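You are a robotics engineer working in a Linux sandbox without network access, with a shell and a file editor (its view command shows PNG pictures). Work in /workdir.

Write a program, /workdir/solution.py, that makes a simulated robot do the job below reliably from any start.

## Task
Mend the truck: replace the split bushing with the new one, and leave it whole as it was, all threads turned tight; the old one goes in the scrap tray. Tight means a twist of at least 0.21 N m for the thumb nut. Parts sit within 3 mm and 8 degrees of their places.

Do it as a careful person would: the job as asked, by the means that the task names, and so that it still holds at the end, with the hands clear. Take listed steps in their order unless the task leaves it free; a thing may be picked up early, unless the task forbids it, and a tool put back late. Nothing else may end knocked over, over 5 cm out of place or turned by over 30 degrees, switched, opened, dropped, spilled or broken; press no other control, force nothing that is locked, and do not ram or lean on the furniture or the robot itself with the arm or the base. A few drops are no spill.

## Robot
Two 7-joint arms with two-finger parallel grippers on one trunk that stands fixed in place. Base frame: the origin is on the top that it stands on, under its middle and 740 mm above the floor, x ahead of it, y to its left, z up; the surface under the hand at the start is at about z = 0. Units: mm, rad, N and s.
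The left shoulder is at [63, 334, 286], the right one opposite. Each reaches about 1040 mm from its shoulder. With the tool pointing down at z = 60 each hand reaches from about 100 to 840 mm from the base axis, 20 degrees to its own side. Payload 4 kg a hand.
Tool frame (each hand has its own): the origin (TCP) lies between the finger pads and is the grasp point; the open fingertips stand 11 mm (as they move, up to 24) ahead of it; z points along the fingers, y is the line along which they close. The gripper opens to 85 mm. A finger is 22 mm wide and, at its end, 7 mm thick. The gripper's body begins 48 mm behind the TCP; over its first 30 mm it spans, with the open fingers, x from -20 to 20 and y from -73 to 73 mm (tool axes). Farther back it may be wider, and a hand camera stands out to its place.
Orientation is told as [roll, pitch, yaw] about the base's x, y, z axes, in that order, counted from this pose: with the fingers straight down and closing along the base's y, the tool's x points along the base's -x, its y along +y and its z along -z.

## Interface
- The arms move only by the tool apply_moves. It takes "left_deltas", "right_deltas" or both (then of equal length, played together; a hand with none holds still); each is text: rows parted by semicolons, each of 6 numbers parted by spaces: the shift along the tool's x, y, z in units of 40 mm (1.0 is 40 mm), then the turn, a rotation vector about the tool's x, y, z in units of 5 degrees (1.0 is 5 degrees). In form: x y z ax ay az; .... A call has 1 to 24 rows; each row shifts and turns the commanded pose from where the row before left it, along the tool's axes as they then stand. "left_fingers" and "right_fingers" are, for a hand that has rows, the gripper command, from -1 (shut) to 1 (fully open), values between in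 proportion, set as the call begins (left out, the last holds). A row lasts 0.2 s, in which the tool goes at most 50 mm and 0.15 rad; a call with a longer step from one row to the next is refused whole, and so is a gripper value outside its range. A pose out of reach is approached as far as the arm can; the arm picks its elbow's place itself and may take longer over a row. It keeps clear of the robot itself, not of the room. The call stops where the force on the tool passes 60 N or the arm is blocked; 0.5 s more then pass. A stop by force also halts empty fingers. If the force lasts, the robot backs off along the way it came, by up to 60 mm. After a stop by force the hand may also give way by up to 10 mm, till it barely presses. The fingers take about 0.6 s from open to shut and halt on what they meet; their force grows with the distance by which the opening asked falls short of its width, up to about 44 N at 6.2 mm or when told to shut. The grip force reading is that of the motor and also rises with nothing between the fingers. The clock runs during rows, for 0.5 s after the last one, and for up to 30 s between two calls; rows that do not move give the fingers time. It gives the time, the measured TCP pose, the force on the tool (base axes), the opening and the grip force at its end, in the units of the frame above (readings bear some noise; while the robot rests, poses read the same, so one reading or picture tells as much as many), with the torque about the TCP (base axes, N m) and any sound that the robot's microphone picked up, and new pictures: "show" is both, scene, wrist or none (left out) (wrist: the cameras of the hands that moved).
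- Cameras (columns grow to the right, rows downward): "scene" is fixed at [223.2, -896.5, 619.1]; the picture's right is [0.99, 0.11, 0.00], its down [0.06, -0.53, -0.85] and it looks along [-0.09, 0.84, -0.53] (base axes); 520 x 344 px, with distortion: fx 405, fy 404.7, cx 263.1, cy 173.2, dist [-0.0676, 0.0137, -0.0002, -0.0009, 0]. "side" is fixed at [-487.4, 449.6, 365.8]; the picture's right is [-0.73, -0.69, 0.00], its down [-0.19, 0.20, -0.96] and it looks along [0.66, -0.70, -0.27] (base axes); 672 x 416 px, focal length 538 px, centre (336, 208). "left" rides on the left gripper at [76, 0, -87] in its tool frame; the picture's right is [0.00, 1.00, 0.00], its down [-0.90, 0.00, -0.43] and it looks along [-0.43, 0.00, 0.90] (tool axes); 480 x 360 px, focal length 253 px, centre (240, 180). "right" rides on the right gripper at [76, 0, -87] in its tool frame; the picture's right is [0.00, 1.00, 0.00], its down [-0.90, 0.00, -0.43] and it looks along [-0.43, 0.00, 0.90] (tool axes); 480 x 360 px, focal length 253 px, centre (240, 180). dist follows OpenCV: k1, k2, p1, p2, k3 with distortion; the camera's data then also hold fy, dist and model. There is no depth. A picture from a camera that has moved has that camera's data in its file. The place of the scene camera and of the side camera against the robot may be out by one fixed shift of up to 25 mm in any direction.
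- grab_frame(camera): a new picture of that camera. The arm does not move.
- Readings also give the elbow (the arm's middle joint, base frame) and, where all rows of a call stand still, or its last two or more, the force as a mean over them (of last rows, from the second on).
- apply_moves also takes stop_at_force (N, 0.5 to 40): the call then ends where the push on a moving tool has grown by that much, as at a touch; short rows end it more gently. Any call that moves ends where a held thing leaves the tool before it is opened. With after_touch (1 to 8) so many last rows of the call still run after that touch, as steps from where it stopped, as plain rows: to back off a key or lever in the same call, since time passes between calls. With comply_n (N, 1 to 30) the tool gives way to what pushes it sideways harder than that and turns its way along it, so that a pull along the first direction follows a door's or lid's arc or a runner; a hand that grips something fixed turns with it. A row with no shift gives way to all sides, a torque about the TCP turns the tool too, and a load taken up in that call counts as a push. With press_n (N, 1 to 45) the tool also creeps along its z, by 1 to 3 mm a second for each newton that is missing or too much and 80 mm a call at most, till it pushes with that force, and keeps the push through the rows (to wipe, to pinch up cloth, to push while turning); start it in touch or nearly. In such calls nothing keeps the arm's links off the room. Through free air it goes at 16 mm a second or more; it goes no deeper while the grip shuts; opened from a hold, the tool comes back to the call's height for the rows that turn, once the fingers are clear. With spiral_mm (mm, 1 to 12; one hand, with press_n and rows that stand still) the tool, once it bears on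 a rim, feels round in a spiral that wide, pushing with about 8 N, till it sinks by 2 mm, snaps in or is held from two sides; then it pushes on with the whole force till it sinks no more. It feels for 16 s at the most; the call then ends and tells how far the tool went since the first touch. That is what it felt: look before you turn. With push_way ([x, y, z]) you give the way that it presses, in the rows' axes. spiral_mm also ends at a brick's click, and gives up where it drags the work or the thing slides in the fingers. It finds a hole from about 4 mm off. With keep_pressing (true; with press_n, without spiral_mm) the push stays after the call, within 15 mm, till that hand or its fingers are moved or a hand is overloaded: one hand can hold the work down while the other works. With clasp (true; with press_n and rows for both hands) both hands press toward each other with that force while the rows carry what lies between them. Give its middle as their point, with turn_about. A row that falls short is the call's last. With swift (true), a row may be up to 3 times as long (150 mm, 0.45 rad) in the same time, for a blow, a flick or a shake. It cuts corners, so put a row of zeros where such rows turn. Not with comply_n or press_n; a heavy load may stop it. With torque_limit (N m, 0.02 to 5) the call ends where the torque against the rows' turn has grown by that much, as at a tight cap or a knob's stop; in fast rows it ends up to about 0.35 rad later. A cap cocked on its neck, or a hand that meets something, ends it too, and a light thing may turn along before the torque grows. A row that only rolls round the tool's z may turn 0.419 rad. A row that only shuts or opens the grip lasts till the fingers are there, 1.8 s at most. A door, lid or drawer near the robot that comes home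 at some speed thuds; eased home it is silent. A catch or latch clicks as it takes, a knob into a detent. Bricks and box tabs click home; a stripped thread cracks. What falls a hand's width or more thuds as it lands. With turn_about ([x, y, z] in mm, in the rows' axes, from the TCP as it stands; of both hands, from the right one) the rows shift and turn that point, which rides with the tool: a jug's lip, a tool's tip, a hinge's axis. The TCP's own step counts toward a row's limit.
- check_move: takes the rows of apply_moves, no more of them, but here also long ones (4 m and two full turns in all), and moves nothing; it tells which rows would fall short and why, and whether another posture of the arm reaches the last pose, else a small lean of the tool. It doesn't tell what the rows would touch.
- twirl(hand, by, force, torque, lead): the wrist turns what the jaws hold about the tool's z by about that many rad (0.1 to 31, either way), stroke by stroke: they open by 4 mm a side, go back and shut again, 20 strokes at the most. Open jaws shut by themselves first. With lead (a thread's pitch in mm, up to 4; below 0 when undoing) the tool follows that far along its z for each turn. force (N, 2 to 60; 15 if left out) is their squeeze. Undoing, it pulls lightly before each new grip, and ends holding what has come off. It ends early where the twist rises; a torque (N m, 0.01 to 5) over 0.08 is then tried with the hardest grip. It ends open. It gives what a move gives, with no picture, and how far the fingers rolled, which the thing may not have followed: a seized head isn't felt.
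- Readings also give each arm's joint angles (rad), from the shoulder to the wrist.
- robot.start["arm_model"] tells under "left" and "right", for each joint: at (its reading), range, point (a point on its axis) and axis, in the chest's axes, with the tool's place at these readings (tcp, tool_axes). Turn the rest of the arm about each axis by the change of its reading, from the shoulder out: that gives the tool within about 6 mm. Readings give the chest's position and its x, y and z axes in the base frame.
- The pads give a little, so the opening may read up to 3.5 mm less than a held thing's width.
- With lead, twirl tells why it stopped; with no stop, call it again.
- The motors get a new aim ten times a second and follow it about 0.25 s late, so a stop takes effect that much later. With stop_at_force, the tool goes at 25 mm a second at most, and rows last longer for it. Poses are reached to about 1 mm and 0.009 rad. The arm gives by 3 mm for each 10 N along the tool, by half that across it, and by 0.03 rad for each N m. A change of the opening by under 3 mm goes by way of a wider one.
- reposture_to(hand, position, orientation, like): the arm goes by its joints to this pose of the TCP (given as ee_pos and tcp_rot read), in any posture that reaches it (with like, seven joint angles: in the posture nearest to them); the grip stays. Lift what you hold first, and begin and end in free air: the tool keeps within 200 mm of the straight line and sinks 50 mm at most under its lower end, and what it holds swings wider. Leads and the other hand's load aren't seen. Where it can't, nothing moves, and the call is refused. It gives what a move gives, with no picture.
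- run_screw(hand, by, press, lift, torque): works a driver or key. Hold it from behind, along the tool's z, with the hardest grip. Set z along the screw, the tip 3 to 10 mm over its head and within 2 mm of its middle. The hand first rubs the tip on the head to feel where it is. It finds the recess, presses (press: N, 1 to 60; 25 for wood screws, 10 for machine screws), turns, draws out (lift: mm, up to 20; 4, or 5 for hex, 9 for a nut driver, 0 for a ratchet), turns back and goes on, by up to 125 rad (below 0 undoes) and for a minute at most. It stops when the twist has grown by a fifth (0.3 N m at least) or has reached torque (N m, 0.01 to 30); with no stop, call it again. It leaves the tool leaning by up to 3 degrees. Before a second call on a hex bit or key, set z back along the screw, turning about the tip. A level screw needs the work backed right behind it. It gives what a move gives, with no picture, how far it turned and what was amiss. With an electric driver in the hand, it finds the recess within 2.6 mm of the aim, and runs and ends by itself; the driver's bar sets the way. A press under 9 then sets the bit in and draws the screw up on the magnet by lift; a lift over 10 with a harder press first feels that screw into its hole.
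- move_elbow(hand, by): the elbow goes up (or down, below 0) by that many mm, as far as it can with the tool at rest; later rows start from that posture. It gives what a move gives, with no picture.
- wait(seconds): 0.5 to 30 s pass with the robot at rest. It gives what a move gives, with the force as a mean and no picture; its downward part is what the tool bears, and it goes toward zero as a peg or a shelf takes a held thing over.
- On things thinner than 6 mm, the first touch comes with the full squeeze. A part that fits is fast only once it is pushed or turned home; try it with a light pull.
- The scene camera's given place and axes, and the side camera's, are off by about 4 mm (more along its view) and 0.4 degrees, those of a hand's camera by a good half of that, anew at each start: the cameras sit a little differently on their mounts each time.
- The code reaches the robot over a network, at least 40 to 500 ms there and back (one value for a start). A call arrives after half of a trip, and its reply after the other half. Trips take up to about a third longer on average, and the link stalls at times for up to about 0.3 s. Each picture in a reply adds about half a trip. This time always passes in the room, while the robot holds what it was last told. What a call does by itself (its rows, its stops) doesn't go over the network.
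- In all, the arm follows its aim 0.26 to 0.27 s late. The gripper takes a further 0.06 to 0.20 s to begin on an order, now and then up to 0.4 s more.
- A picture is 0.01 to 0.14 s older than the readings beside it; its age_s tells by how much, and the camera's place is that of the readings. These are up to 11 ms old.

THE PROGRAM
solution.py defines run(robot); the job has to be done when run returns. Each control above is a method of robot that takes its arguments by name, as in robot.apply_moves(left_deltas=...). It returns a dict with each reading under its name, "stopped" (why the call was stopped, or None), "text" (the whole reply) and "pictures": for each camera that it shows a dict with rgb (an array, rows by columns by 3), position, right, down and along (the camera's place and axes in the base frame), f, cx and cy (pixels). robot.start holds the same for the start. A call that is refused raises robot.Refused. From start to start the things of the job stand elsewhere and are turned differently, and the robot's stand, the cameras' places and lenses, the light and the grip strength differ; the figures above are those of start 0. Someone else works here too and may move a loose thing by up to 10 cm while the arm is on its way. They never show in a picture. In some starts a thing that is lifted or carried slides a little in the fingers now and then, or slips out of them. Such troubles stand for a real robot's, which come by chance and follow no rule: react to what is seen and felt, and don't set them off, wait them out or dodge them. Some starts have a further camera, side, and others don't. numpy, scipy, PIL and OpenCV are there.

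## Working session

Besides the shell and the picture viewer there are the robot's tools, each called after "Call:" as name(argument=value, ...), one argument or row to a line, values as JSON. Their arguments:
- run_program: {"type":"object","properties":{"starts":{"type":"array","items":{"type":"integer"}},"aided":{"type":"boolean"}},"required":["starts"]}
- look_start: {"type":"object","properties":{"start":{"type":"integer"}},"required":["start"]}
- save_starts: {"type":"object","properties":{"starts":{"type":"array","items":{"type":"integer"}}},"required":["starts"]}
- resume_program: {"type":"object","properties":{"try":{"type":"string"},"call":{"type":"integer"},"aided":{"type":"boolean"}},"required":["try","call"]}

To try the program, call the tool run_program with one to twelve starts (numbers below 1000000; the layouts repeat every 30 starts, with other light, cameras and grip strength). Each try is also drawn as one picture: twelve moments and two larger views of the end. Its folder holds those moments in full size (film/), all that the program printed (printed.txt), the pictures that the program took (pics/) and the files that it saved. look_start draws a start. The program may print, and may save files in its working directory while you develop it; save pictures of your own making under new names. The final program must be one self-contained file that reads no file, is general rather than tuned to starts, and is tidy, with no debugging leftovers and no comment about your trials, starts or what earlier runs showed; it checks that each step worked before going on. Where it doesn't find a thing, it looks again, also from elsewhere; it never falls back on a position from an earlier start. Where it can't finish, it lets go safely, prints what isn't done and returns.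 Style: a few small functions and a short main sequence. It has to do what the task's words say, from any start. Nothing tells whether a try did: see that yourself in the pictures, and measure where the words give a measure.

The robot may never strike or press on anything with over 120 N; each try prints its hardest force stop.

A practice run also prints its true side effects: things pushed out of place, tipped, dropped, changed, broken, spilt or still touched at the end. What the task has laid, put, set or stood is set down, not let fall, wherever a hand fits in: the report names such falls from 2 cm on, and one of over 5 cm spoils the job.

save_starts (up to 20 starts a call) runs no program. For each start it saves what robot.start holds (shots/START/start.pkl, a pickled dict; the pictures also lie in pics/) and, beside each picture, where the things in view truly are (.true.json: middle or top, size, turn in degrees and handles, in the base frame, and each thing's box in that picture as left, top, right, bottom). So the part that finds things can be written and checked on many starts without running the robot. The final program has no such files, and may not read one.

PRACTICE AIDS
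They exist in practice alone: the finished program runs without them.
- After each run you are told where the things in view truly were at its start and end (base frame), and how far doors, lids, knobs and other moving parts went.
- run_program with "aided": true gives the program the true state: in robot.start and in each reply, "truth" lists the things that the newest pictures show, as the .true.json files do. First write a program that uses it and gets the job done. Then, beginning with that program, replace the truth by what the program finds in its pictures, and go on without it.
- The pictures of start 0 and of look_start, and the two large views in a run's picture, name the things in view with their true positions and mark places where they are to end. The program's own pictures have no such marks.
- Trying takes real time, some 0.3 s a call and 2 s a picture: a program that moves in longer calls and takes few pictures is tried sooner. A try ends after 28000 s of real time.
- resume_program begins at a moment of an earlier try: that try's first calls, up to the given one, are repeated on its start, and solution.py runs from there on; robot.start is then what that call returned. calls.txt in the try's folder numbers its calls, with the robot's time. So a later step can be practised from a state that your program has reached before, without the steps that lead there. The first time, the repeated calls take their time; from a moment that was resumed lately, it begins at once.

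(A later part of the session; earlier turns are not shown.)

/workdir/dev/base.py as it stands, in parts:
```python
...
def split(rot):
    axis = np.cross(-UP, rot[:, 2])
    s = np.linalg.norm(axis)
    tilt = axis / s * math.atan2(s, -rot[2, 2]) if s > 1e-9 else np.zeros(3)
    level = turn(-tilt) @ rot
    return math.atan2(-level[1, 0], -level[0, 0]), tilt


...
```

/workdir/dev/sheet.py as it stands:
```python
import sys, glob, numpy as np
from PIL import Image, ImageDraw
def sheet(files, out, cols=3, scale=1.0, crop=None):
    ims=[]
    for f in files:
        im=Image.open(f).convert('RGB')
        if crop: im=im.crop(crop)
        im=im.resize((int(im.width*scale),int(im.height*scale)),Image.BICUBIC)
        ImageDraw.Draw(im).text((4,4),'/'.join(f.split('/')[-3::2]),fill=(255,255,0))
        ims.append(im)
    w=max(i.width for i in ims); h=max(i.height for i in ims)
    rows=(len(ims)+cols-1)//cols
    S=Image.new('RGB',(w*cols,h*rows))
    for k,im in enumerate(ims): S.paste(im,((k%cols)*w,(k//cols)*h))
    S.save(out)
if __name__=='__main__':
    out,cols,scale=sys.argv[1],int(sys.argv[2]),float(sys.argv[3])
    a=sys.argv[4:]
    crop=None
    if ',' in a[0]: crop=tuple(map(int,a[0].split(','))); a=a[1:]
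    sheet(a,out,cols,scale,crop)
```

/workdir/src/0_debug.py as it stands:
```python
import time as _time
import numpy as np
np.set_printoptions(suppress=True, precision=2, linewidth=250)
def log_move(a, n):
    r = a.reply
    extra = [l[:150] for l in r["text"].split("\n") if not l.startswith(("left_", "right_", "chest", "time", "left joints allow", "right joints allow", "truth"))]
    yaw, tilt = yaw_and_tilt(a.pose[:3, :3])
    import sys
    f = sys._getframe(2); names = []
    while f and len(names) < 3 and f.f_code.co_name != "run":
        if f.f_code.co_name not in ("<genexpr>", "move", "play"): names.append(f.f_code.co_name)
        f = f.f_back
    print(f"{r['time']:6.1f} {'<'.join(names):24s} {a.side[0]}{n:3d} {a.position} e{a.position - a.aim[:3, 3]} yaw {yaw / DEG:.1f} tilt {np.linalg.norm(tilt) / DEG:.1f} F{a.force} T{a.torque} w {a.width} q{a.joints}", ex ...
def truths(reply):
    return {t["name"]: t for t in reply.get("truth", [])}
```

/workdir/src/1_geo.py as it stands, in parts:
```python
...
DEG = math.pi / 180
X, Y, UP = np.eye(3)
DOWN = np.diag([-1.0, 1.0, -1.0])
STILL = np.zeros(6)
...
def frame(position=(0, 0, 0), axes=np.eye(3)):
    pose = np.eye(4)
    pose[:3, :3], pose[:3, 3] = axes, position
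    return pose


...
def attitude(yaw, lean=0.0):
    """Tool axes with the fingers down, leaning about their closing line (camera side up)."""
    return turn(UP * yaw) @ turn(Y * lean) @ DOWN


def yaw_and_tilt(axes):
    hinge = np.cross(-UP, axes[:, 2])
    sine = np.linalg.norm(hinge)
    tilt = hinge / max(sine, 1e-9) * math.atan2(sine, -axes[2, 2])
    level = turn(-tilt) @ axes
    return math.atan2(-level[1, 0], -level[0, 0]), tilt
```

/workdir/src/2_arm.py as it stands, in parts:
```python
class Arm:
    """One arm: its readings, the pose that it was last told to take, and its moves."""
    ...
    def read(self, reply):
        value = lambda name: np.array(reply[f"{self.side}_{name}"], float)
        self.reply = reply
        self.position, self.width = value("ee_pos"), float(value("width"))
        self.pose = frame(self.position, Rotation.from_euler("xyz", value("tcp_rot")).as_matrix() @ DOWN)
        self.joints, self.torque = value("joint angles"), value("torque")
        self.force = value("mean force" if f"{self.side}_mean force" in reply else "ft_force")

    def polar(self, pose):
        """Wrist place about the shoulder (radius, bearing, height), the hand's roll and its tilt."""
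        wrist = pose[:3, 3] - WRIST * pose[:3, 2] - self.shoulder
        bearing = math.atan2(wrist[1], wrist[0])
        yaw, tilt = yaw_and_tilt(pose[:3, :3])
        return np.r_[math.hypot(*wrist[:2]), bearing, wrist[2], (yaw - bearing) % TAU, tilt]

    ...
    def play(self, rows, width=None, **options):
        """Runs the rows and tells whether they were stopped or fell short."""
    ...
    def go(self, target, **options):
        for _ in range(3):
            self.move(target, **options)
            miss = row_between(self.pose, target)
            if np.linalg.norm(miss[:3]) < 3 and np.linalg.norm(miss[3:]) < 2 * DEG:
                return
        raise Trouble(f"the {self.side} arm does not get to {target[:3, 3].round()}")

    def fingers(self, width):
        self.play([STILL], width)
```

```bash
cd /workdir && ls runs/011_start23/pics/*right.png runs/010_start23/pics/*right.png runs/009_start23/pics/*right.png | tr '\n' ' '; cut -c1-230 runs/011_start23/printed.txt | sed -e 's/ q \[[^]]*\]//' | tail -32 | cut -c1-200; python3 dev/sheet.py viz/s.png 4 1.6 90,60,390,300 runs/010_start23/pics/{117,119,121,123,125,127}_right.png $(ls runs/011_start23/pics/*right.png | tail -10) 2>&1 | tail -1
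```

```text
runs/009_start23/pics/056_right.png runs/009_start23/pics/062_right.png runs/009_start23/pics/068_right.png runs/009_start23/pics/074_right.png runs/009_start23/pics/080_right.png runs/009_start23/pics/086_right.png runs/009_start23/pics/088_right.png runs/009_start23/pics/093_right.png runs/010_start23/pics/099_right.png runs/010_start23/pics/104_right.png runs/010_start23/pics/105_right.png runs/010_start23/pics/111_right.png runs/010_start23/pics/113_right.png runs/010_start23/pics/114_right.png runs/010_start23/pics/115_right.png runs/010_start23/pics/116_right.png runs/010_start23/pics/117_right.png runs/010_start23/pics/119_right.png runs/010_start23/pics/123_right.png runs/010_start23/pics/124_right.png runs/010_start23/pics/126_right.png runs/010_start23/pics/127_right.png runs/011_start23/pics/136_right.png runs/011_start23/pics/145_right.png runs/011_start23/pics/146_right.png runs/011_start23/pics/149_right.png runs/011_start23/pics/158_right.png runs/011_start23/pics/162_right.png runs/011_start23/pics/165_right.png runs/011_start23/pics/168_right.png runs/011_start23/pics/173_right.png runs/011_start23/pics/178_right.png runs/011_start23/pics/180_right.png runs/011_start23/pics/185_right.png runs/011_start23/pics/193_right.png runs/011_start23/pics/198_right.png runs/011_start23/pics/200_right.png runs/011_start23/pics/207_right.png runs/011_start23/pics/215_right.png  445.9 roll   r at [ 344.4 -433.5  110.9] err [-2.4  0.5 -0.3] yaw -137.3 F [-4.36  2.77  1.63] T [0.21 0.07 0.08] w 28.6 
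      TRUE thumb nut ([346.0, -431.0, 89.0], 43.0, 0, [81.0, 97.0])
 447.2 roll   r at [ 344.3 -433.3  110.8] err [-2.5  0.7 -0.4] yaw -140.7 F [-5.65  1.98  2.46] T [0.04 0.21 0.07] w 28.6 
      TRUE thumb nut ([346.0, -431.0, 89.0], 40.0, 0, [81.0, 97.0])
 448.4 roll   r at [ 344.2 -433.2  110.8] err [-2.6  0.8 -0.4] yaw -144.0 F [-5.56  2.2   2.25] T [0.02 0.2  0.1 ] w 28.6 
      TRUE thumb nut ([346.0, -431.0, 89.0], 37.0, 0, [81.0, 97.0])
 449.6 roll   r at [ 344.5 -433.   110.8] err [-2.3  1.  -0.4] yaw -147.4 F [-4.99  2.1   1.82] T [0.15 0.15 0.06] w 28.6 
      TRUE thumb nut ([346.0, -431.0, 89.0], 33.0, 0, [81.0, 97.0])
 450.9 roll   r at [ 344.3 -432.9  110.8] err [-2.5  1.1 -0.4] yaw -150.6 F [-6.29  4.01  2.44] T [0.17 0.14 0.  ] w 28.6 
      TRUE thumb nut ([346.0, -431.0, 89.0], 30.0, 0, [81.0, 97.0])
 452.1 roll   r at [ 344.3 -432.8  110.8] err [-2.5  1.2 -0.4] yaw -154.1 F [-6.49  3.48  2.5 ] T [0.2  0.08 0.09] w 28.6 
      TRUE thumb nut ([346.0, -431.0, 89.0], 27.0, 0, [81.0, 97.0])
 453.4 roll   r at [ 344.3 -432.7  110.8] err [-2.5  1.3 -0.4] yaw -157.7 F [-6.8   3.76  3.  ] T [0.21 0.06 0.1 ] w 28.6 
      TRUE thumb nut ([346.0, -431.0, 89.0], 23.0, 0, [81.0, 97.0])
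 454.6 roll   r at [ 344.3 -432.5  110.8] err [-2.5  1.5 -0.4] yaw -161.2 F [-6.39  3.13  2.28] T [0.18 0.08 0.11] w 28.6 
      TRUE thumb nut ([346.0, -431.0, 89.0], 20.0, 0, [81.0, 97.0])
 455.8 roll   r at [ 344.2 -432.4  110.7] err [-2.6  1.6 -0.5] yaw -164.7 F [-6.01  4.16  2.18] T [0.19 0.07 0.08] w 28.6 
      TRUE thumb nut ([346.0, -431.0, 89.0], 16.0, 0, [81.0, 97.0])
 457.1 roll   r at [ 344.1 -432.2  110.7] err [-2.7  1.8 -0.5] yaw -168.1 F [-6.5   3.57  2.3 ] T [0.02 0.17 0.07] w 28.6 
      TRUE thumb nut ([346.0, -431.0, 89.0], 13.0, 0, [81.0, 97.0])
 458.3 roll   r at [ 344.1 -432.1  110.7] err [-2.7  1.9 -0.5] yaw -171.3 F [-4.8   4.67  2.84] T [0.21 0.02 0.05] w 28.6 
      TRUE thumb nut ([346.0, -431.0, 89.0], 10.0, 0, [81.0, 97.0])
 459.5 roll   r at [ 344.1 -431.9  110.6] err [-2.7  2.1 -0.6] yaw -174.9 F [-4.63  4.75  2.  ] T [0.1  0.05 0.11] w 28.9 
      TRUE thumb nut ([346.0, -431.0, 89.0], 6.0, 0, [81.0, 97.0])
 460.8 roll   r at [ 344.1 -431.5  110.5] err [-2.7  2.5 -0.7] yaw -178.1 F [-5.52  6.67  2.9 ] T [0.33 0.09 0.07] w 28.9 
      TRUE thumb nut ([346.0, -431.0, 89.0], 3.0, 0, [81.0, 97.0])
 462.0 roll   r at [ 344.1 -431.3  110.5] err [-2.7  2.7 -0.7] yaw 178.3 F [-5.54  6.32  3.17] T [0.3  0.06 0.08] w 28.9 
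      TRUE thumb nut ([346.0, -431.0, 89.0], -1.0, 0, [81.0, 97.0])
 463.2 roll   r at [ 344.1 -431.1  110.5] err [-2.7  2.9 -0.7] yaw 174.9 F [-5.82  6.21  3.21] T [0.3  0.08 0.07] w 28.9 
      TRUE thumb nut ([346.0, -431.0, 89.0], -4.0, 0, [81.0, 97.0])
 464.5 roll   r at [ 344.2 -431.   110.5] err [-2.6  3.  -0.7] yaw 171.6 F [-5.    6.09 -0.04] T [ 0.27  0.01 -0.01] w 28.9 
      TRUE thumb nut ([346.0, -431.0, 89.0], -7.0, 0, [81.0, 97.0])
FileNotFoundError: [Errno 2] No such file or directory: 'runs/010_start23/pics/121_right.png'
```

```bash
cd /workdir && python3 dev/sheet.py viz/s.png 5 1.7 120,70,360,290 runs/009_start23/pics/{056,062,068,080}_right.png runs/010_start23/pics/{117,119,123,124,126,127}_right.png runs/011_start23/pics/{165,168,173,178,180,185,193,198,200,215}_right.png
```

```text
(no output)
```

View /workdir/viz/s.png

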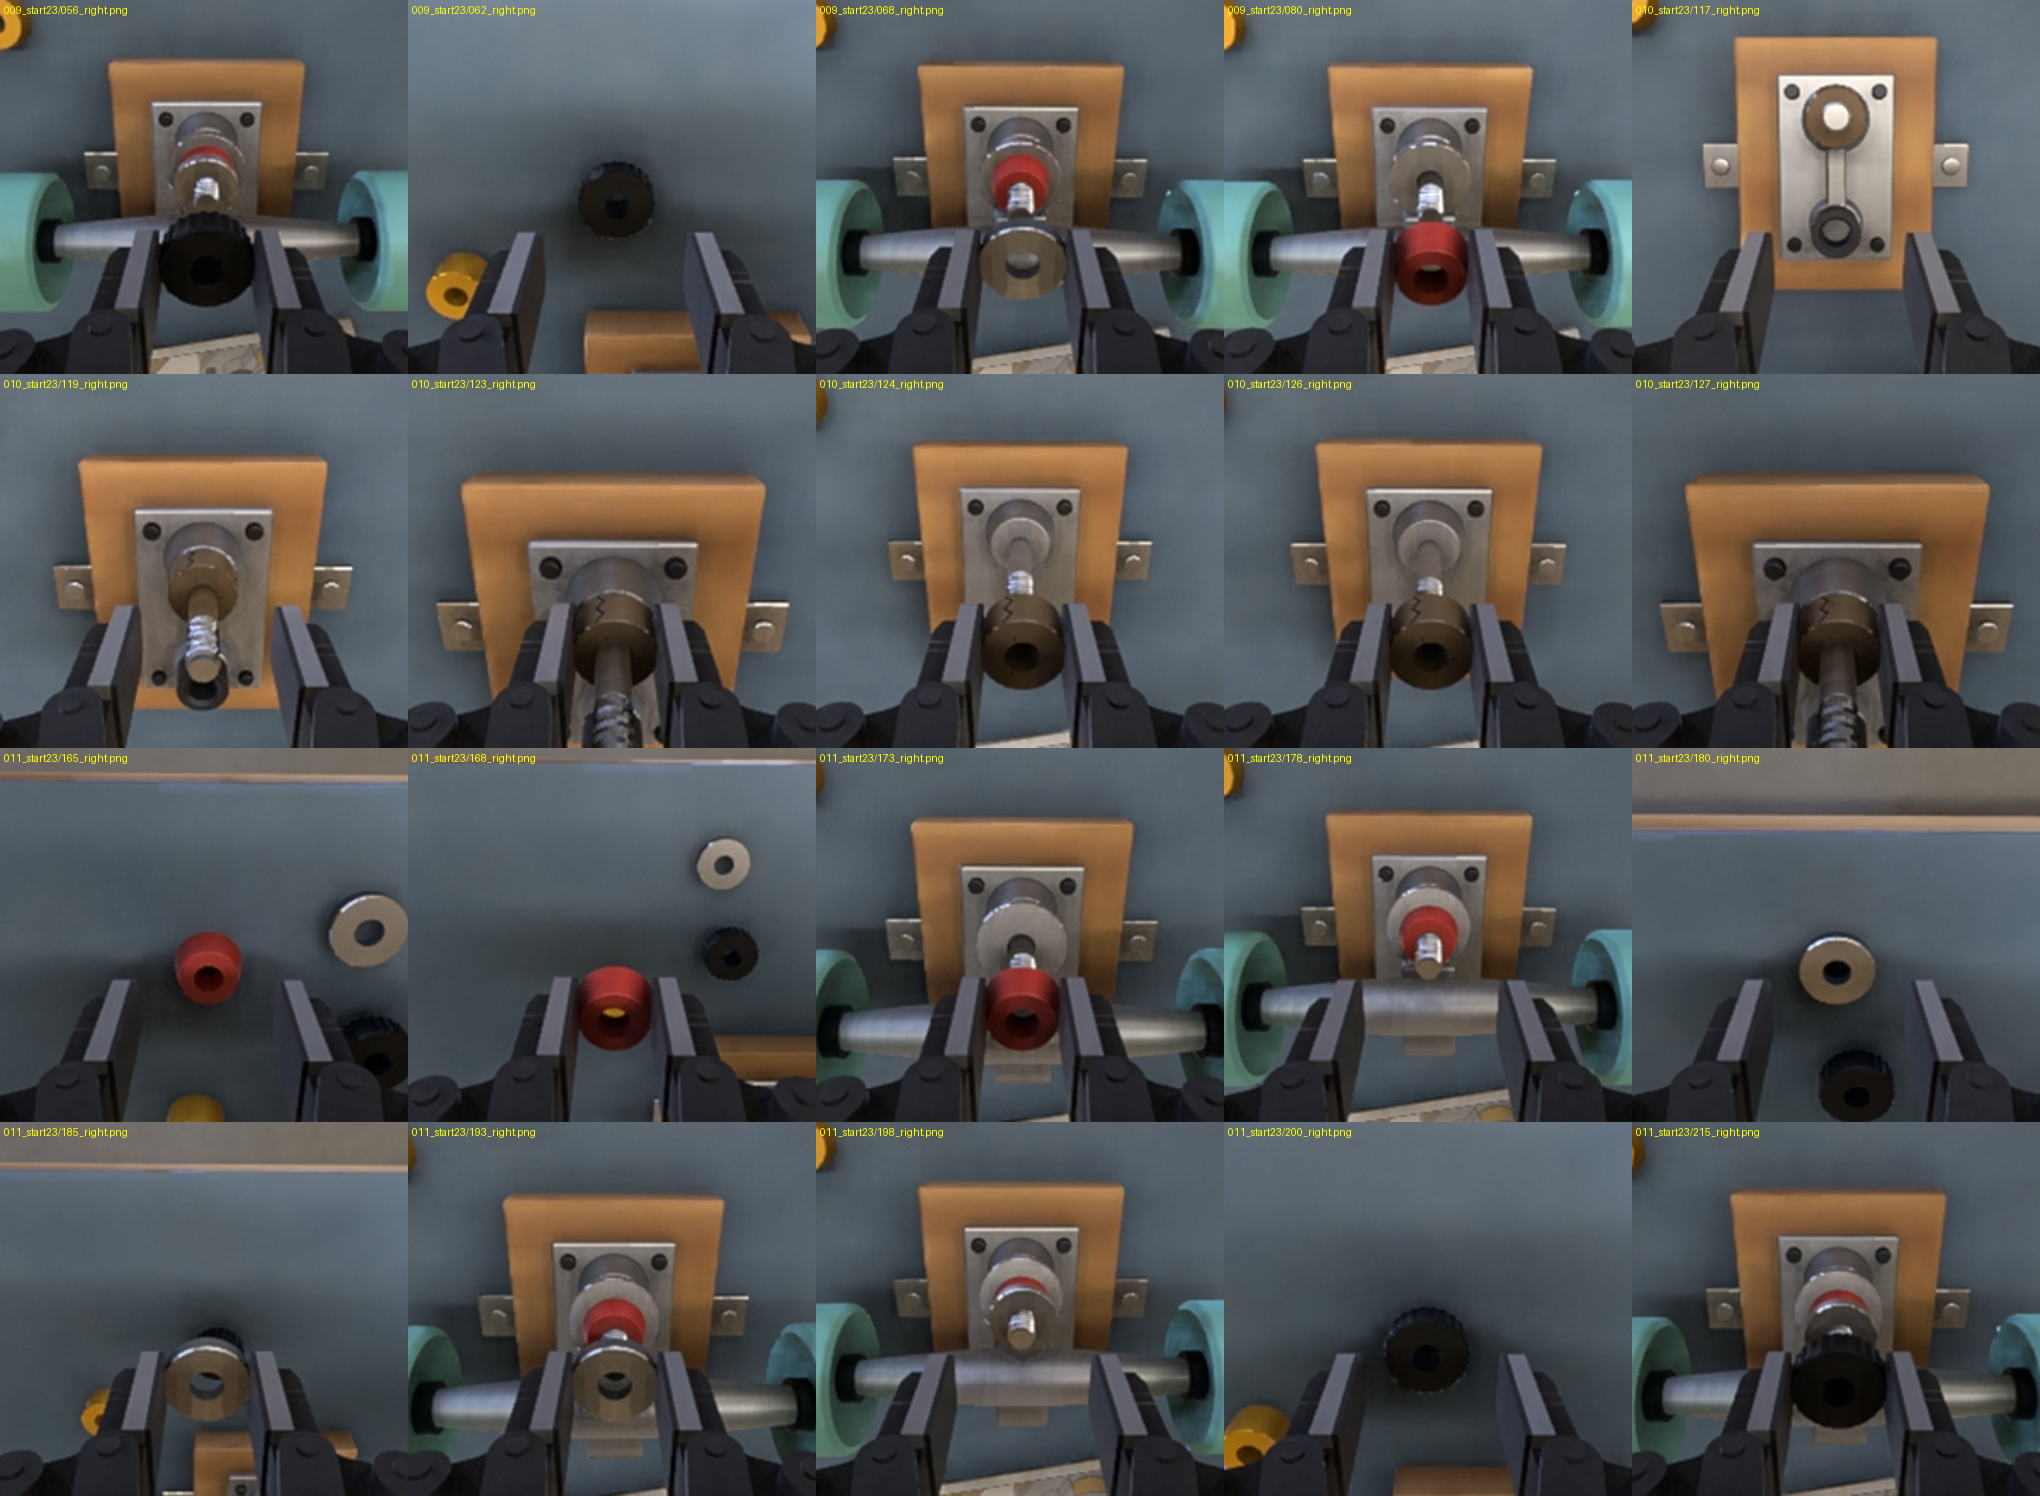

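```bash
cd /workdir && cat > dev/d3.py <<'E'


def run(robot):
    T = truths(robot.start)
    if "thumb nut" not in T: T = truths(robot.grab_frame(camera="scene"))
    K = np.array(T["thumb nut"]["centre"]); K[2] = 0
    if K[1] < -200: K[:2] = (275.7, -360.6)
    a = Arm(robot, "left" if K[1] > -200 else "right")
    b = a.polar(frame(K, DOWN))[1]
    a.go(frame(np.r_[a.position[:2], 340], a.pose[:3, :3]))
    a.go(frame(K + 340 * UP, attitude(b + 200 * DEG)))
    a.go(frame(K + 128 * UP, attitude(b + 200 * DEG)), width=40)
    a.go(frame(K + 110 * UP, attitude(b + 200 * DEG)), step=10)
    a.fingers(0)
    def step(angle, **o):
        a.play([np.r_[0, 0, 0, 0, 0, angle]] + [STILL] * 2, **o)
        t = truths(robot.grab_frame(camera=a.side)).get("thumb nut") if o.get("show") else None
        print("     roll %.2f yaw %.1f Tz %.3f w %.1f" % (angle, yaw_and_tilt(a.pose[:3, :3])[0] / DEG, a.torque[2], a.width), t and (t["yaw"], t["centre"]), [l for l in a.reply["text"].split("\n") if "sound" in l or "crack" in l])
    for i in range(14): step(-0.1)
    if a.side == "left":
        for i in range(36): step(0.08)
    else:
        for rate, lim in ((0.25, 0.15), (0.1, 0.15), (0.1, 0.25), (0.05, 0.3)):
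            y0 = yaw_and_tilt(a.pose[:3, :3])[0]
            a.play([np.r_[0, 0, 0, 0, 0, rate]] * min(24, int(2.4 / rate)), torque_limit=lim)
            print("   LIMIT", rate, lim, (yaw_and_tilt(a.pose[:3, :3])[0] - y0), a.torque, a.reply["text"][-400:])
            step(0)
            for i in range(1): a.play([np.r_[0, 0, 0, 0, 0, -0.1]] * 9)
        a.read(robot.twirl(hand=a.side, by=3.0, force=30, torque=0.3, lead=1.5)); print("TWIRL", a.reply["time"], a.reply["text"][-700:].split("truth")[0], {k: v for k, v in a.reply.items() if not k.startswith(("left", "right", "pic", "truth", "text"))})
    a.fingers(45)
E
cat src/0_debug.py src/1_geo.py src/2_arm.py dev/d3.py > solution.py
```

```text
(no output)
```

Call:
run_program(
  starts=[1,6],
  aided=true,
)

```text
start 1: the program ran to its end; ended at 75 s after 56 calls; force stops 0; side effects: none; picture: runs/014_start1/film.png
truly, at the start (base frame, mm): new bushing middle [257.0, -289.0, 8.0], turned -90.0 degrees; wheel hanger middle [164.0, -150.0, 67.0], turned -90.0 degrees; cone bushing middle [140.0, -150.0, 67.0], turned -90.0 degrees; thick washer middle [140.0, -150.0, 76.0], turned -90.0 degrees; thumb nut middle [140.0, -150.0, 87.0], turned -90.0 degrees; split bushing middle [140.0, -150.0, 48.0], turned -90.0 degrees; truck scrap top [120.0, 180.0, 4.0], turned -90.0 degrees; leaflet middle [462.0, -243.0, 133.0], turned -86.0 degrees; peg board middle [160.0, -500.0, 11.0], turned -90.0 degrees; sun stick middle [460.0, 190.0, 9.0], turned -179.0 degrees
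truly, at the end (base frame, mm): new bushing middle [257.0, -289.0, 8.0], turned -90.0 degrees; wheel hanger middle [164.0, -150.0, 67.0], turned -91.0 degrees; cone bushing middle [140.0, -150.0, 67.0], turned -92.0 degrees; thick washer middle [140.0, -150.0, 76.0], turned -94.0 degrees; thumb nut middle [140.0, -150.0, 87.0], turned -113.0 degrees; split bushing middle [140.0, -150.0, 47.0], turned -91.0 degrees; truck scrap top [120.0, 180.0, 4.0], turned -90.0 degrees; leaflet middle [462.0, -243.0, 133.0], turned -86.0 degrees; scrap tray middle [120.0, 180.0, 14.0], turned -90.0 degrees; peg board middle [160.0, -500.0, 11.0], turned -90.0 degrees
 -0.19  0.17] T[ 0.   -0.06  0.06] w 29.3 q[ 1.5   0.63  0.15  1.66 -0.12  0.86  0.52] 
     roll 0.08 yaw 76.1 Tz 0.060 w 29.3 None []
  63.2 step                     l  3 [ 140.5 -149.8  109.8] e[ 0.26  0.25 -0.19] yaw 71.3 tilt 0.2 F[-3.1   0.95  0.28] T[ 0.04 -0.06  0.  ] w 29.0 q[ 1.48  0.63  0.12  1.66 -0.1   0.86  0.58] 
     roll 0.08 yaw 71.3 Tz 0.000 w 29.0 None []
  64.5 step                     l  3 [ 140.5 -150.   109.8] e[ 0.26  0.05 -0.19] yaw 67.5 tilt 0.3 F[-2.01  0.05  0.22] T[-0.15 -0.11  0.26] w 29.0 q[ 1.46  0.63  0.1   1.65 -0.09  0.86  0.64] 
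     roll 0.08 yaw 67.5 Tz 0.260 w 29.0 None []
  65.8 step                     l  3 [ 140.2 -149.7  109.7] e[-0.04  0.35 -0.29] yaw 62.9 tilt 0.3 F[-0.45  0.09  0.22] T[-0.18 -0.17  0.37] w 29.2 q[ 1.45  0.63  0.08  1.65 -0.07  0.86  0.7 ] 
     roll 0.08 yaw 62.9 Tz 0.370 w 29.2 None []
  67.1 step                     l  3 [ 140.3 -149.6  109.7] e[ 0.07  0.33 -0.19] yaw 58.2 tilt 0.2 F[-1.    0.31  0.33] T[-0.15 -0.15  0.36] w 29.7 q[ 1.44  0.63  0.06  1.65 -0.05  0.86  0.77] 
     roll 0.08 yaw 58.2 Tz 0.360 w 29.7 None []
  68.4 step                     l  3 [ 140.2 -149.7  109.6] e[-0.05  0.11 -0.22] yaw 53.5 tilt 0.2 F[-0.51  0.12  0.16] T[-0.14 -0.11  0.27] w 29.9 q[ 1.44  0.63  0.06  1.65 -0.05  0.86  0.85] 
     roll 0.08 yaw 53.5 Tz 0.270 w 29.9 None []
  69.7 step                     l  3 [ 140.2 -149.7  109.6] e[-0.03  0.07 -0.14] yaw 48.8 tilt 0.1 F[-0.23 -0.24  0.22] T[-0.08 -0.21  0.1 ] w 29.9 q[ 1.43  0.63  0.04  1.65 -0.03  0.86  0.92] 
     roll 0.08 yaw 48.8 Tz 0.100 w 29.9 None []
  71.0 step                     l  3 [ 140.4 -149.5  109.6] e[ 0.18  0.25 -0.09] yaw 44.1 tilt 0.1 F[-0.07 -0.05 -0.2 ] T[-0.07 -0.07  0.18] w 29.9 q[ 1.41  0.63  0.01  1.65 -0.01  0.86  0.98] 
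     roll 0.08 yaw 44.1 Tz 0.180 w 29.9 None []
  72.3 step                     l  3 [ 140.3 -149.6  109.6] e[ 0.02  0.06 -0.06] yaw 39.4 tilt 0.1 F[ 0.13 -0.01  0.28] T[0.11 0.18 0.01] w 29.7 q[ 1.4   0.63 -0.01  1.65  0.01  0.86  1.04] 
     roll 0.08 yaw 39.4 Tz 0.010 w 29.7 None []
  73.6 step                     l  3 [ 140.2 -149.8  109.6] e[-0.09 -0.16 -0.04] yaw 34.8 tilt 0.2 F[1.09 0.92 0.61] T[ 0.02 -0.04 -0.07] w 28.8 q[ 1.38  0.63 -0.03  1.65  0.03  0.86  1.1 ] 
     roll 0.08 yaw 34.8 Tz -0.070 w 28.8 None []
  74.7 fingers                  l  1 [ 140.2 -149.7  109.5] e[-0.06 -0.   -0.13] yaw 34.7 tilt 0.3 F[0.65 0.34 0.1 ] T[ 0.02 -0.01  0.01] w 44.9 q[ 1.38  0.63 -0.04  1.66  0.03  0.85  1.11]

start 6: the program ran to its end; ended at 83 s after 33 calls; force stops 0; side effects: none; picture: runs/014_start6/film.png
truly, at the start (base frame, mm): new bushing middle [412.0, -555.0, 8.0], turned 170.0 degrees; wheel hanger middle [293.0, -344.0, 67.0], turned -45.0 degrees; cone bushing middle [276.0, -361.0, 67.0], turned -45.0 degrees; thick washer middle [276.0, -361.0, 76.0], turned -45.0 degrees; thumb nut middle [276.0, -361.0, 87.0], turned -45.0 degrees; split bushing middle [276.0, -361.0, 48.0], turned -45.0 degrees; truck scrap top [28.0, -141.0, 4.0], turned -45.0 degrees; leaflet middle [538.0, -54.0, 133.0], turned -46.0 degrees; peg board middle [537.0, -594.0, 11.0], turned -45.0 degrees; sun stick middle [262.0, 106.0, 9.0], turned -134.0 degrees
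truly, at the end (base frame, mm): new bushing middle [412.0, -555.0, 8.0], turned 170.0 degrees; wheel hanger middle [293.0, -344.0, 67.0], turned -45.0 degrees; cone bushing middle [276.0, -361.0, 67.0], turned -45.0 degrees; thick washer middle [276.0, -361.0, 76.0], turned -45.0 degrees; thumb nut middle [276.0, -361.0, 87.0], turned -57.0 degrees; split bushing middle [276.0, -361.0, 47.0], turned -45.0 degrees; truck scrap top [28.0, -141.0, 4.0], turned -45.0 degrees; leaflet middle [538.0, -54.0, 133.0], turned -46.0 degrees; scrap tray middle [28.0, -141.0, 14.0], turned -45.0 degrees; peg board middle [537.0, -594.0, 11.0], turned -45.0 degrees; sun stick middle [262.0, 106.0, 9.0], turned -134.0 degrees
                          r  9 [ 275.8 -360.7  110.1] e[0.1 0.  0.2] yaw -124.9 tilt 0.1 F[ 1.1 -0.2  0.2] T[ 0.11  0.08 -0.02] w 30.0 q[ 0.58  0.22  0.86  2.51 -0.35  0.51  1.55] 
  62.4                          r 24 [ 275.8 -360.6  109.9] e[ 0.06  0.1  -0.07] yaw -178.2 tilt 0.1 F[0.5 0.8 0.4] T[-0.14 -0.02  0.01] w 30.0 q[ 0.77  0.28  1.12  2.52 -0.5   0.55  0.81] ['stopped in row 20 (right hand): the torque grew by the amount asked; the commanded pose is now the measured one']
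   LIMIT 0.05 0.3 -0.9299999999999997 [-0.14 -0.02  0.01] ripper_force: 32.8
right_joint angles: [0.768, 0.283, 1.124, 2.52, -0.501, 0.552, 0.806]
right_elbow: [157.1, -249.8, 689.0]
right joints allow a turn about the tool's z of: [5.236, -4.887]
chest position: [0.0, -0.0, 285.8]
chest axes: [[1.0, 0.0, 0.0], [0.0, 1.0, 0.0], [0.0, 0.0, 1.0]]
stopped in row 20 (right hand): the torque grew by the amount asked; the commanded pose is now the measured one
  64.0 step                     r  3 [ 275.8 -360.6  109.9] e[0. 0. 0.] yaw -177.9 tilt 0.1 F[-0.07  0.18  0.35] T[ 0.13 -0.06 -0.05] w 30.0 q[ 0.77  0.28  1.12  2.52 -0.5   0.55  0.81] 
     roll 0.00 yaw -177.9 Tz -0.050 w 30.0 None []
  66.7                          r  9 [ 275.8 -360.7  110.1] e[ 0.  -0.1  0.2] yaw -126.3 tilt 0.2 F[-0.1  4.1  0.1] T[-0.01 -0.02 -0.04] w 30.0 q[ 0.54  0.22  0.82  2.51 -0.33  0.5   1.49] 
TWIRL 81.4 ]
left_torque: [-0.04, 0.01, 0.01]
left_width: 85.0
left_gripper_force: 0.1
left_joint angles: [0.675, 0.812, -0.003, 0.628, 0.003, 1.702, 2.464]
left_elbow: [302.7, 143.3, 577.1]
right_ee_pos: [276.0, -360.4, 110.0]
right_tcp_rot: [0.005, 0.001, -2.498]
right_ft_force: [0.4, -0.1, 0.8]
right_mean force: [0.07, 0.24, 0.26]
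right_torque: [0.03, -0.02, 0.01]
right_width: 44.8
right_gripper_force: 0.0
right_joint angles: [0.55, 0.213, 0.819, 2.515, -0.326, 0.496, 1.189]
right_elbow: [147.2, -289.9, 693.0]
chest position: [0.0, -0.0, 285.8]
chest axes: [[1.0, 0.0, 0.0], [0.0, 1.0, 0.0], [0.0, 0.0, 1.0]]
fingers rolled: 0.716
strokes: 2
stopped: the twist at the wrist rose to the torque asked for {'stopped': 'the twist at the wrist rose to the torque asked for', 'time': 81.4, 'chest position': [0.0, -0.0, 285.8], 'chest axes': [[1.0, 0.0, 0.0], [0.0, 1.0, 0.0], [0.0, 0.0, 1.0]], 'fingers rolled': 0.716, 'strokes': 2}
  82.6 fingers                  r  1 [ 276.  -360.4  110. ] e[0.2 0.2 0.1] yaw -143.1 tilt 0.3 F[-0.18 -0.05  0.24] T[ 0.   -0.04  0.  ] w 44.8 q[ 0.55  0.21  0.82  2.52 -0.33  0.5   1.19]
```

```bash
cd /workdir && for s in 1 6; do echo == $s; grep -E "^ +(roll|LIMIT)" runs/014_start$s/printed.txt | cut -c1-90 | awk '{printf "%s | ", $0; if (NR%3==0) print ""}' | sed 's/ None \[\]//g; s/  */ /g'; echo; done; grep -E "stopped in" runs/014_start6/printed.txt | cut -c1-260
```

```text
== 1
 roll -0.10 yaw 124.9 Tz -0.030 w 28.8 | roll -0.10 yaw 130.6 Tz -0.030 w 28.8 | roll -0.10 yaw 136.6 Tz 0.010 w 28.8 | 
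 roll -0.10 yaw 142.3 Tz -0.050 w 28.8 | roll -0.10 yaw 148.1 Tz 0.030 w 28.8 | roll -0.10 yaw 153.8 Tz -0.050 w 28.8 | 
 roll -0.10 yaw 159.4 Tz 0.050 w 28.8 | roll -0.10 yaw 165.3 Tz -0.010 w 28.8 | roll -0.10 yaw 170.8 Tz -0.030 w 28.8 | 
 roll -0.10 yaw 176.7 Tz -0.020 w 28.8 | roll -0.10 yaw -177.7 Tz -0.060 w 28.8 | roll -0.10 yaw -171.9 Tz -0.020 w 28.8 | 
 roll -0.10 yaw -166.3 Tz -0.020 w 28.8 | roll -0.10 yaw -160.2 Tz -0.060 w 28.8 | roll 0.08 yaw -164.7 Tz 0.060 w 28.8 | 
 roll 0.08 yaw -169.4 Tz 0.030 w 28.8 | roll 0.08 yaw -174.2 Tz 0.010 w 28.8 | roll 0.08 yaw -178.7 Tz 0.000 w 28.8 | 
 roll 0.08 yaw 177.0 Tz 0.010 w 28.8 | roll 0.08 yaw 172.3 Tz 0.030 w 28.8 | roll 0.08 yaw 167.7 Tz -0.030 w 28.8 | 
 roll 0.08 yaw 163.1 Tz 0.000 w 28.8 | roll 0.08 yaw 158.5 Tz 0.030 w 28.8 | roll 0.08 yaw 153.8 Tz 0.020 w 28.8 | 
 roll 0.08 yaw 149.4 Tz 0.020 w 28.8 | roll 0.08 yaw 144.9 Tz 0.010 w 28.8 | roll 0.08 yaw 140.1 Tz 0.030 w 28.8 | 
 roll 0.08 yaw 135.6 Tz 0.060 w 28.8 | roll 0.08 yaw 131.0 Tz 0.010 w 28.8 | roll 0.08 yaw 126.5 Tz 0.080 w 28.8 | 
 roll 0.08 yaw 122.1 Tz 0.120 w 28.8 | roll 0.08 yaw 117.5 Tz 0.170 w 28.8 | roll 0.08 yaw 113.0 Tz 0.300 w 28.8 | 
 roll 0.08 yaw 108.7 Tz 0.250 w 28.8 | roll 0.08 yaw 104.2 Tz 0.470 w 28.8 | roll 0.08 yaw 99.4 Tz 0.330 w 28.9 | 
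 roll 0.08 yaw 95.0 Tz 0.470 w 29.7 | roll 0.08 yaw 90.3 Tz 0.300 w 29.9 | roll 0.08 yaw 85.2 Tz 0.140 w 29.9 | 
 roll 0.08 yaw 80.9 Tz -0.050 w 29.7 | roll 0.08 yaw 76.1 Tz 0.060 w 29.3 | roll 0.08 yaw 71.3 Tz 0.000 w 29.0 | 
 roll 0.08 yaw 67.5 Tz 0.260 w 29.0 | roll 0.08 yaw 62.9 Tz 0.370 w 29.2 | roll 0.08 yaw 58.2 Tz 0.360 w 29.7 | 
 roll 0.08 yaw 53.5 Tz 0.270 w 29.9 | roll 0.08 yaw 48.8 Tz 0.100 w 29.9 | roll 0.08 yaw 44.1 Tz 0.180 w 29.9 | 
 roll 0.08 yaw 39.4 Tz 0.010 w 29.7 | roll 0.08 yaw 34.8 Tz -0.070 w 28.8 | 
== 6
 roll -0.10 yaw -162.3 Tz 0.030 w 30.0 | roll -0.10 yaw -156.9 Tz -0.030 w 30.0 | roll -0.10 yaw -150.9 Tz -0.030 w 30.0 | 
 roll -0.10 yaw -145.1 Tz 0.030 w 30.0 | roll -0.10 yaw -139.4 Tz -0.050 w 30.0 | roll -0.10 yaw -133.6 Tz 0.020 w 30.0 | 
 roll -0.10 yaw -127.8 Tz -0.030 w 30.0 | roll -0.10 yaw -122.4 Tz 0.000 w 30.0 | roll -0.10 yaw -116.5 Tz 0.000 w 30.0 | 
 roll -0.10 yaw -110.7 Tz -0.050 w 30.0 | roll -0.10 yaw -104.9 Tz -0.040 w 30.0 | roll -0.10 yaw -99.4 Tz -0.020 w 30.0 | 
 roll -0.10 yaw -93.5 Tz -0.020 w 30.0 | roll -0.10 yaw -88.0 Tz -0.020 w 30.0 | LIMIT 0.25 0.15 -1.4539959999933336 [-0.05 0.08 -0.14] gripper_force: 33.2 | 
 roll 0.00 yaw -171.1 Tz -0.020 w 30.0 | LIMIT 0.1 0.15 -0.8330010000004164 [ 0.02 0.02 -0.08] ripper_force: 33.0 | roll 0.00 yaw -167.1 Tz -0.040 w 30.0 | 
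 LIMIT 0.1 0.25 -1.0709959999958332 [ 0.1 -0.05 -0.21] ipper_force: 32.7 | roll 0.00 yaw -176.6 Tz 0.000 w 30.0 | LIMIT 0.05 0.3 -0.9299999999999997 [-0.14 -0.02 0.01] ripper_force: 32.8 | 
 roll 0.00 yaw -177.9 Tz -0.050 w 30.0 | 
  36.5                          r  9 [ 275.8 -360.7  110. ] e[-0.59 -0.15  0.01] yaw -171.3 tilt 0.2 F[-0.5 -0.3  0. ] T[-0.05  0.08 -0.14] w 30.0 q[ 0.74  0.27  1.09  2.52 -0.48  0.55  0.91] ['stopped in row 8 (right hand): the torque grew by the amount asked
stopped in row 8 (right hand): the torque grew by the amount asked; the commanded pose is now the measured one
  44.2                          r 23 [ 275.8 -360.7  110. ] e[0. 0. 0.] yaw -167.1 tilt 0.0 F[-1.9  1.1  0.9] T[ 0.02  0.02 -0.08] w 30.0 q[ 0.74  0.27  1.09  2.52 -0.48  0.55  0.97] ['stopped in row 9 (right hand): the torque grew by the amount asked; the com
stopped in row 9 (right hand): the torque grew by the amount asked; the commanded pose is now the measured one
  52.2                          r 23 [ 275.7 -360.7  109.9] e[-0.1  0.  -0.1] yaw -177.0 tilt 0.2 F[-0.7  0.4  0.6] T[ 0.1  -0.05 -0.21] w 30.0 q[ 0.77  0.28  1.13  2.52 -0.51  0.55  0.84] ['stopped in row 12 (right hand): the torque grew by the amount asked; 
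stopped in row 12 (right hand): the torque grew by the amount asked; the commanded pose is now the measured one
  62.4                          r 24 [ 275.8 -360.6  109.9] e[ 0.06  0.1  -0.07] yaw -178.2 tilt 0.1 F[0.5 0.8 0.4] T[-0.14 -0.02  0.01] w 30.0 q[ 0.77  0.28  1.12  2.52 -0.5   0.55  0.81] ['stopped in row 20 (right hand): the torque grew by the amount asked; 
stopped in row 20 (right hand): the torque grew by the amount asked; the commanded pose is now the measured one
```

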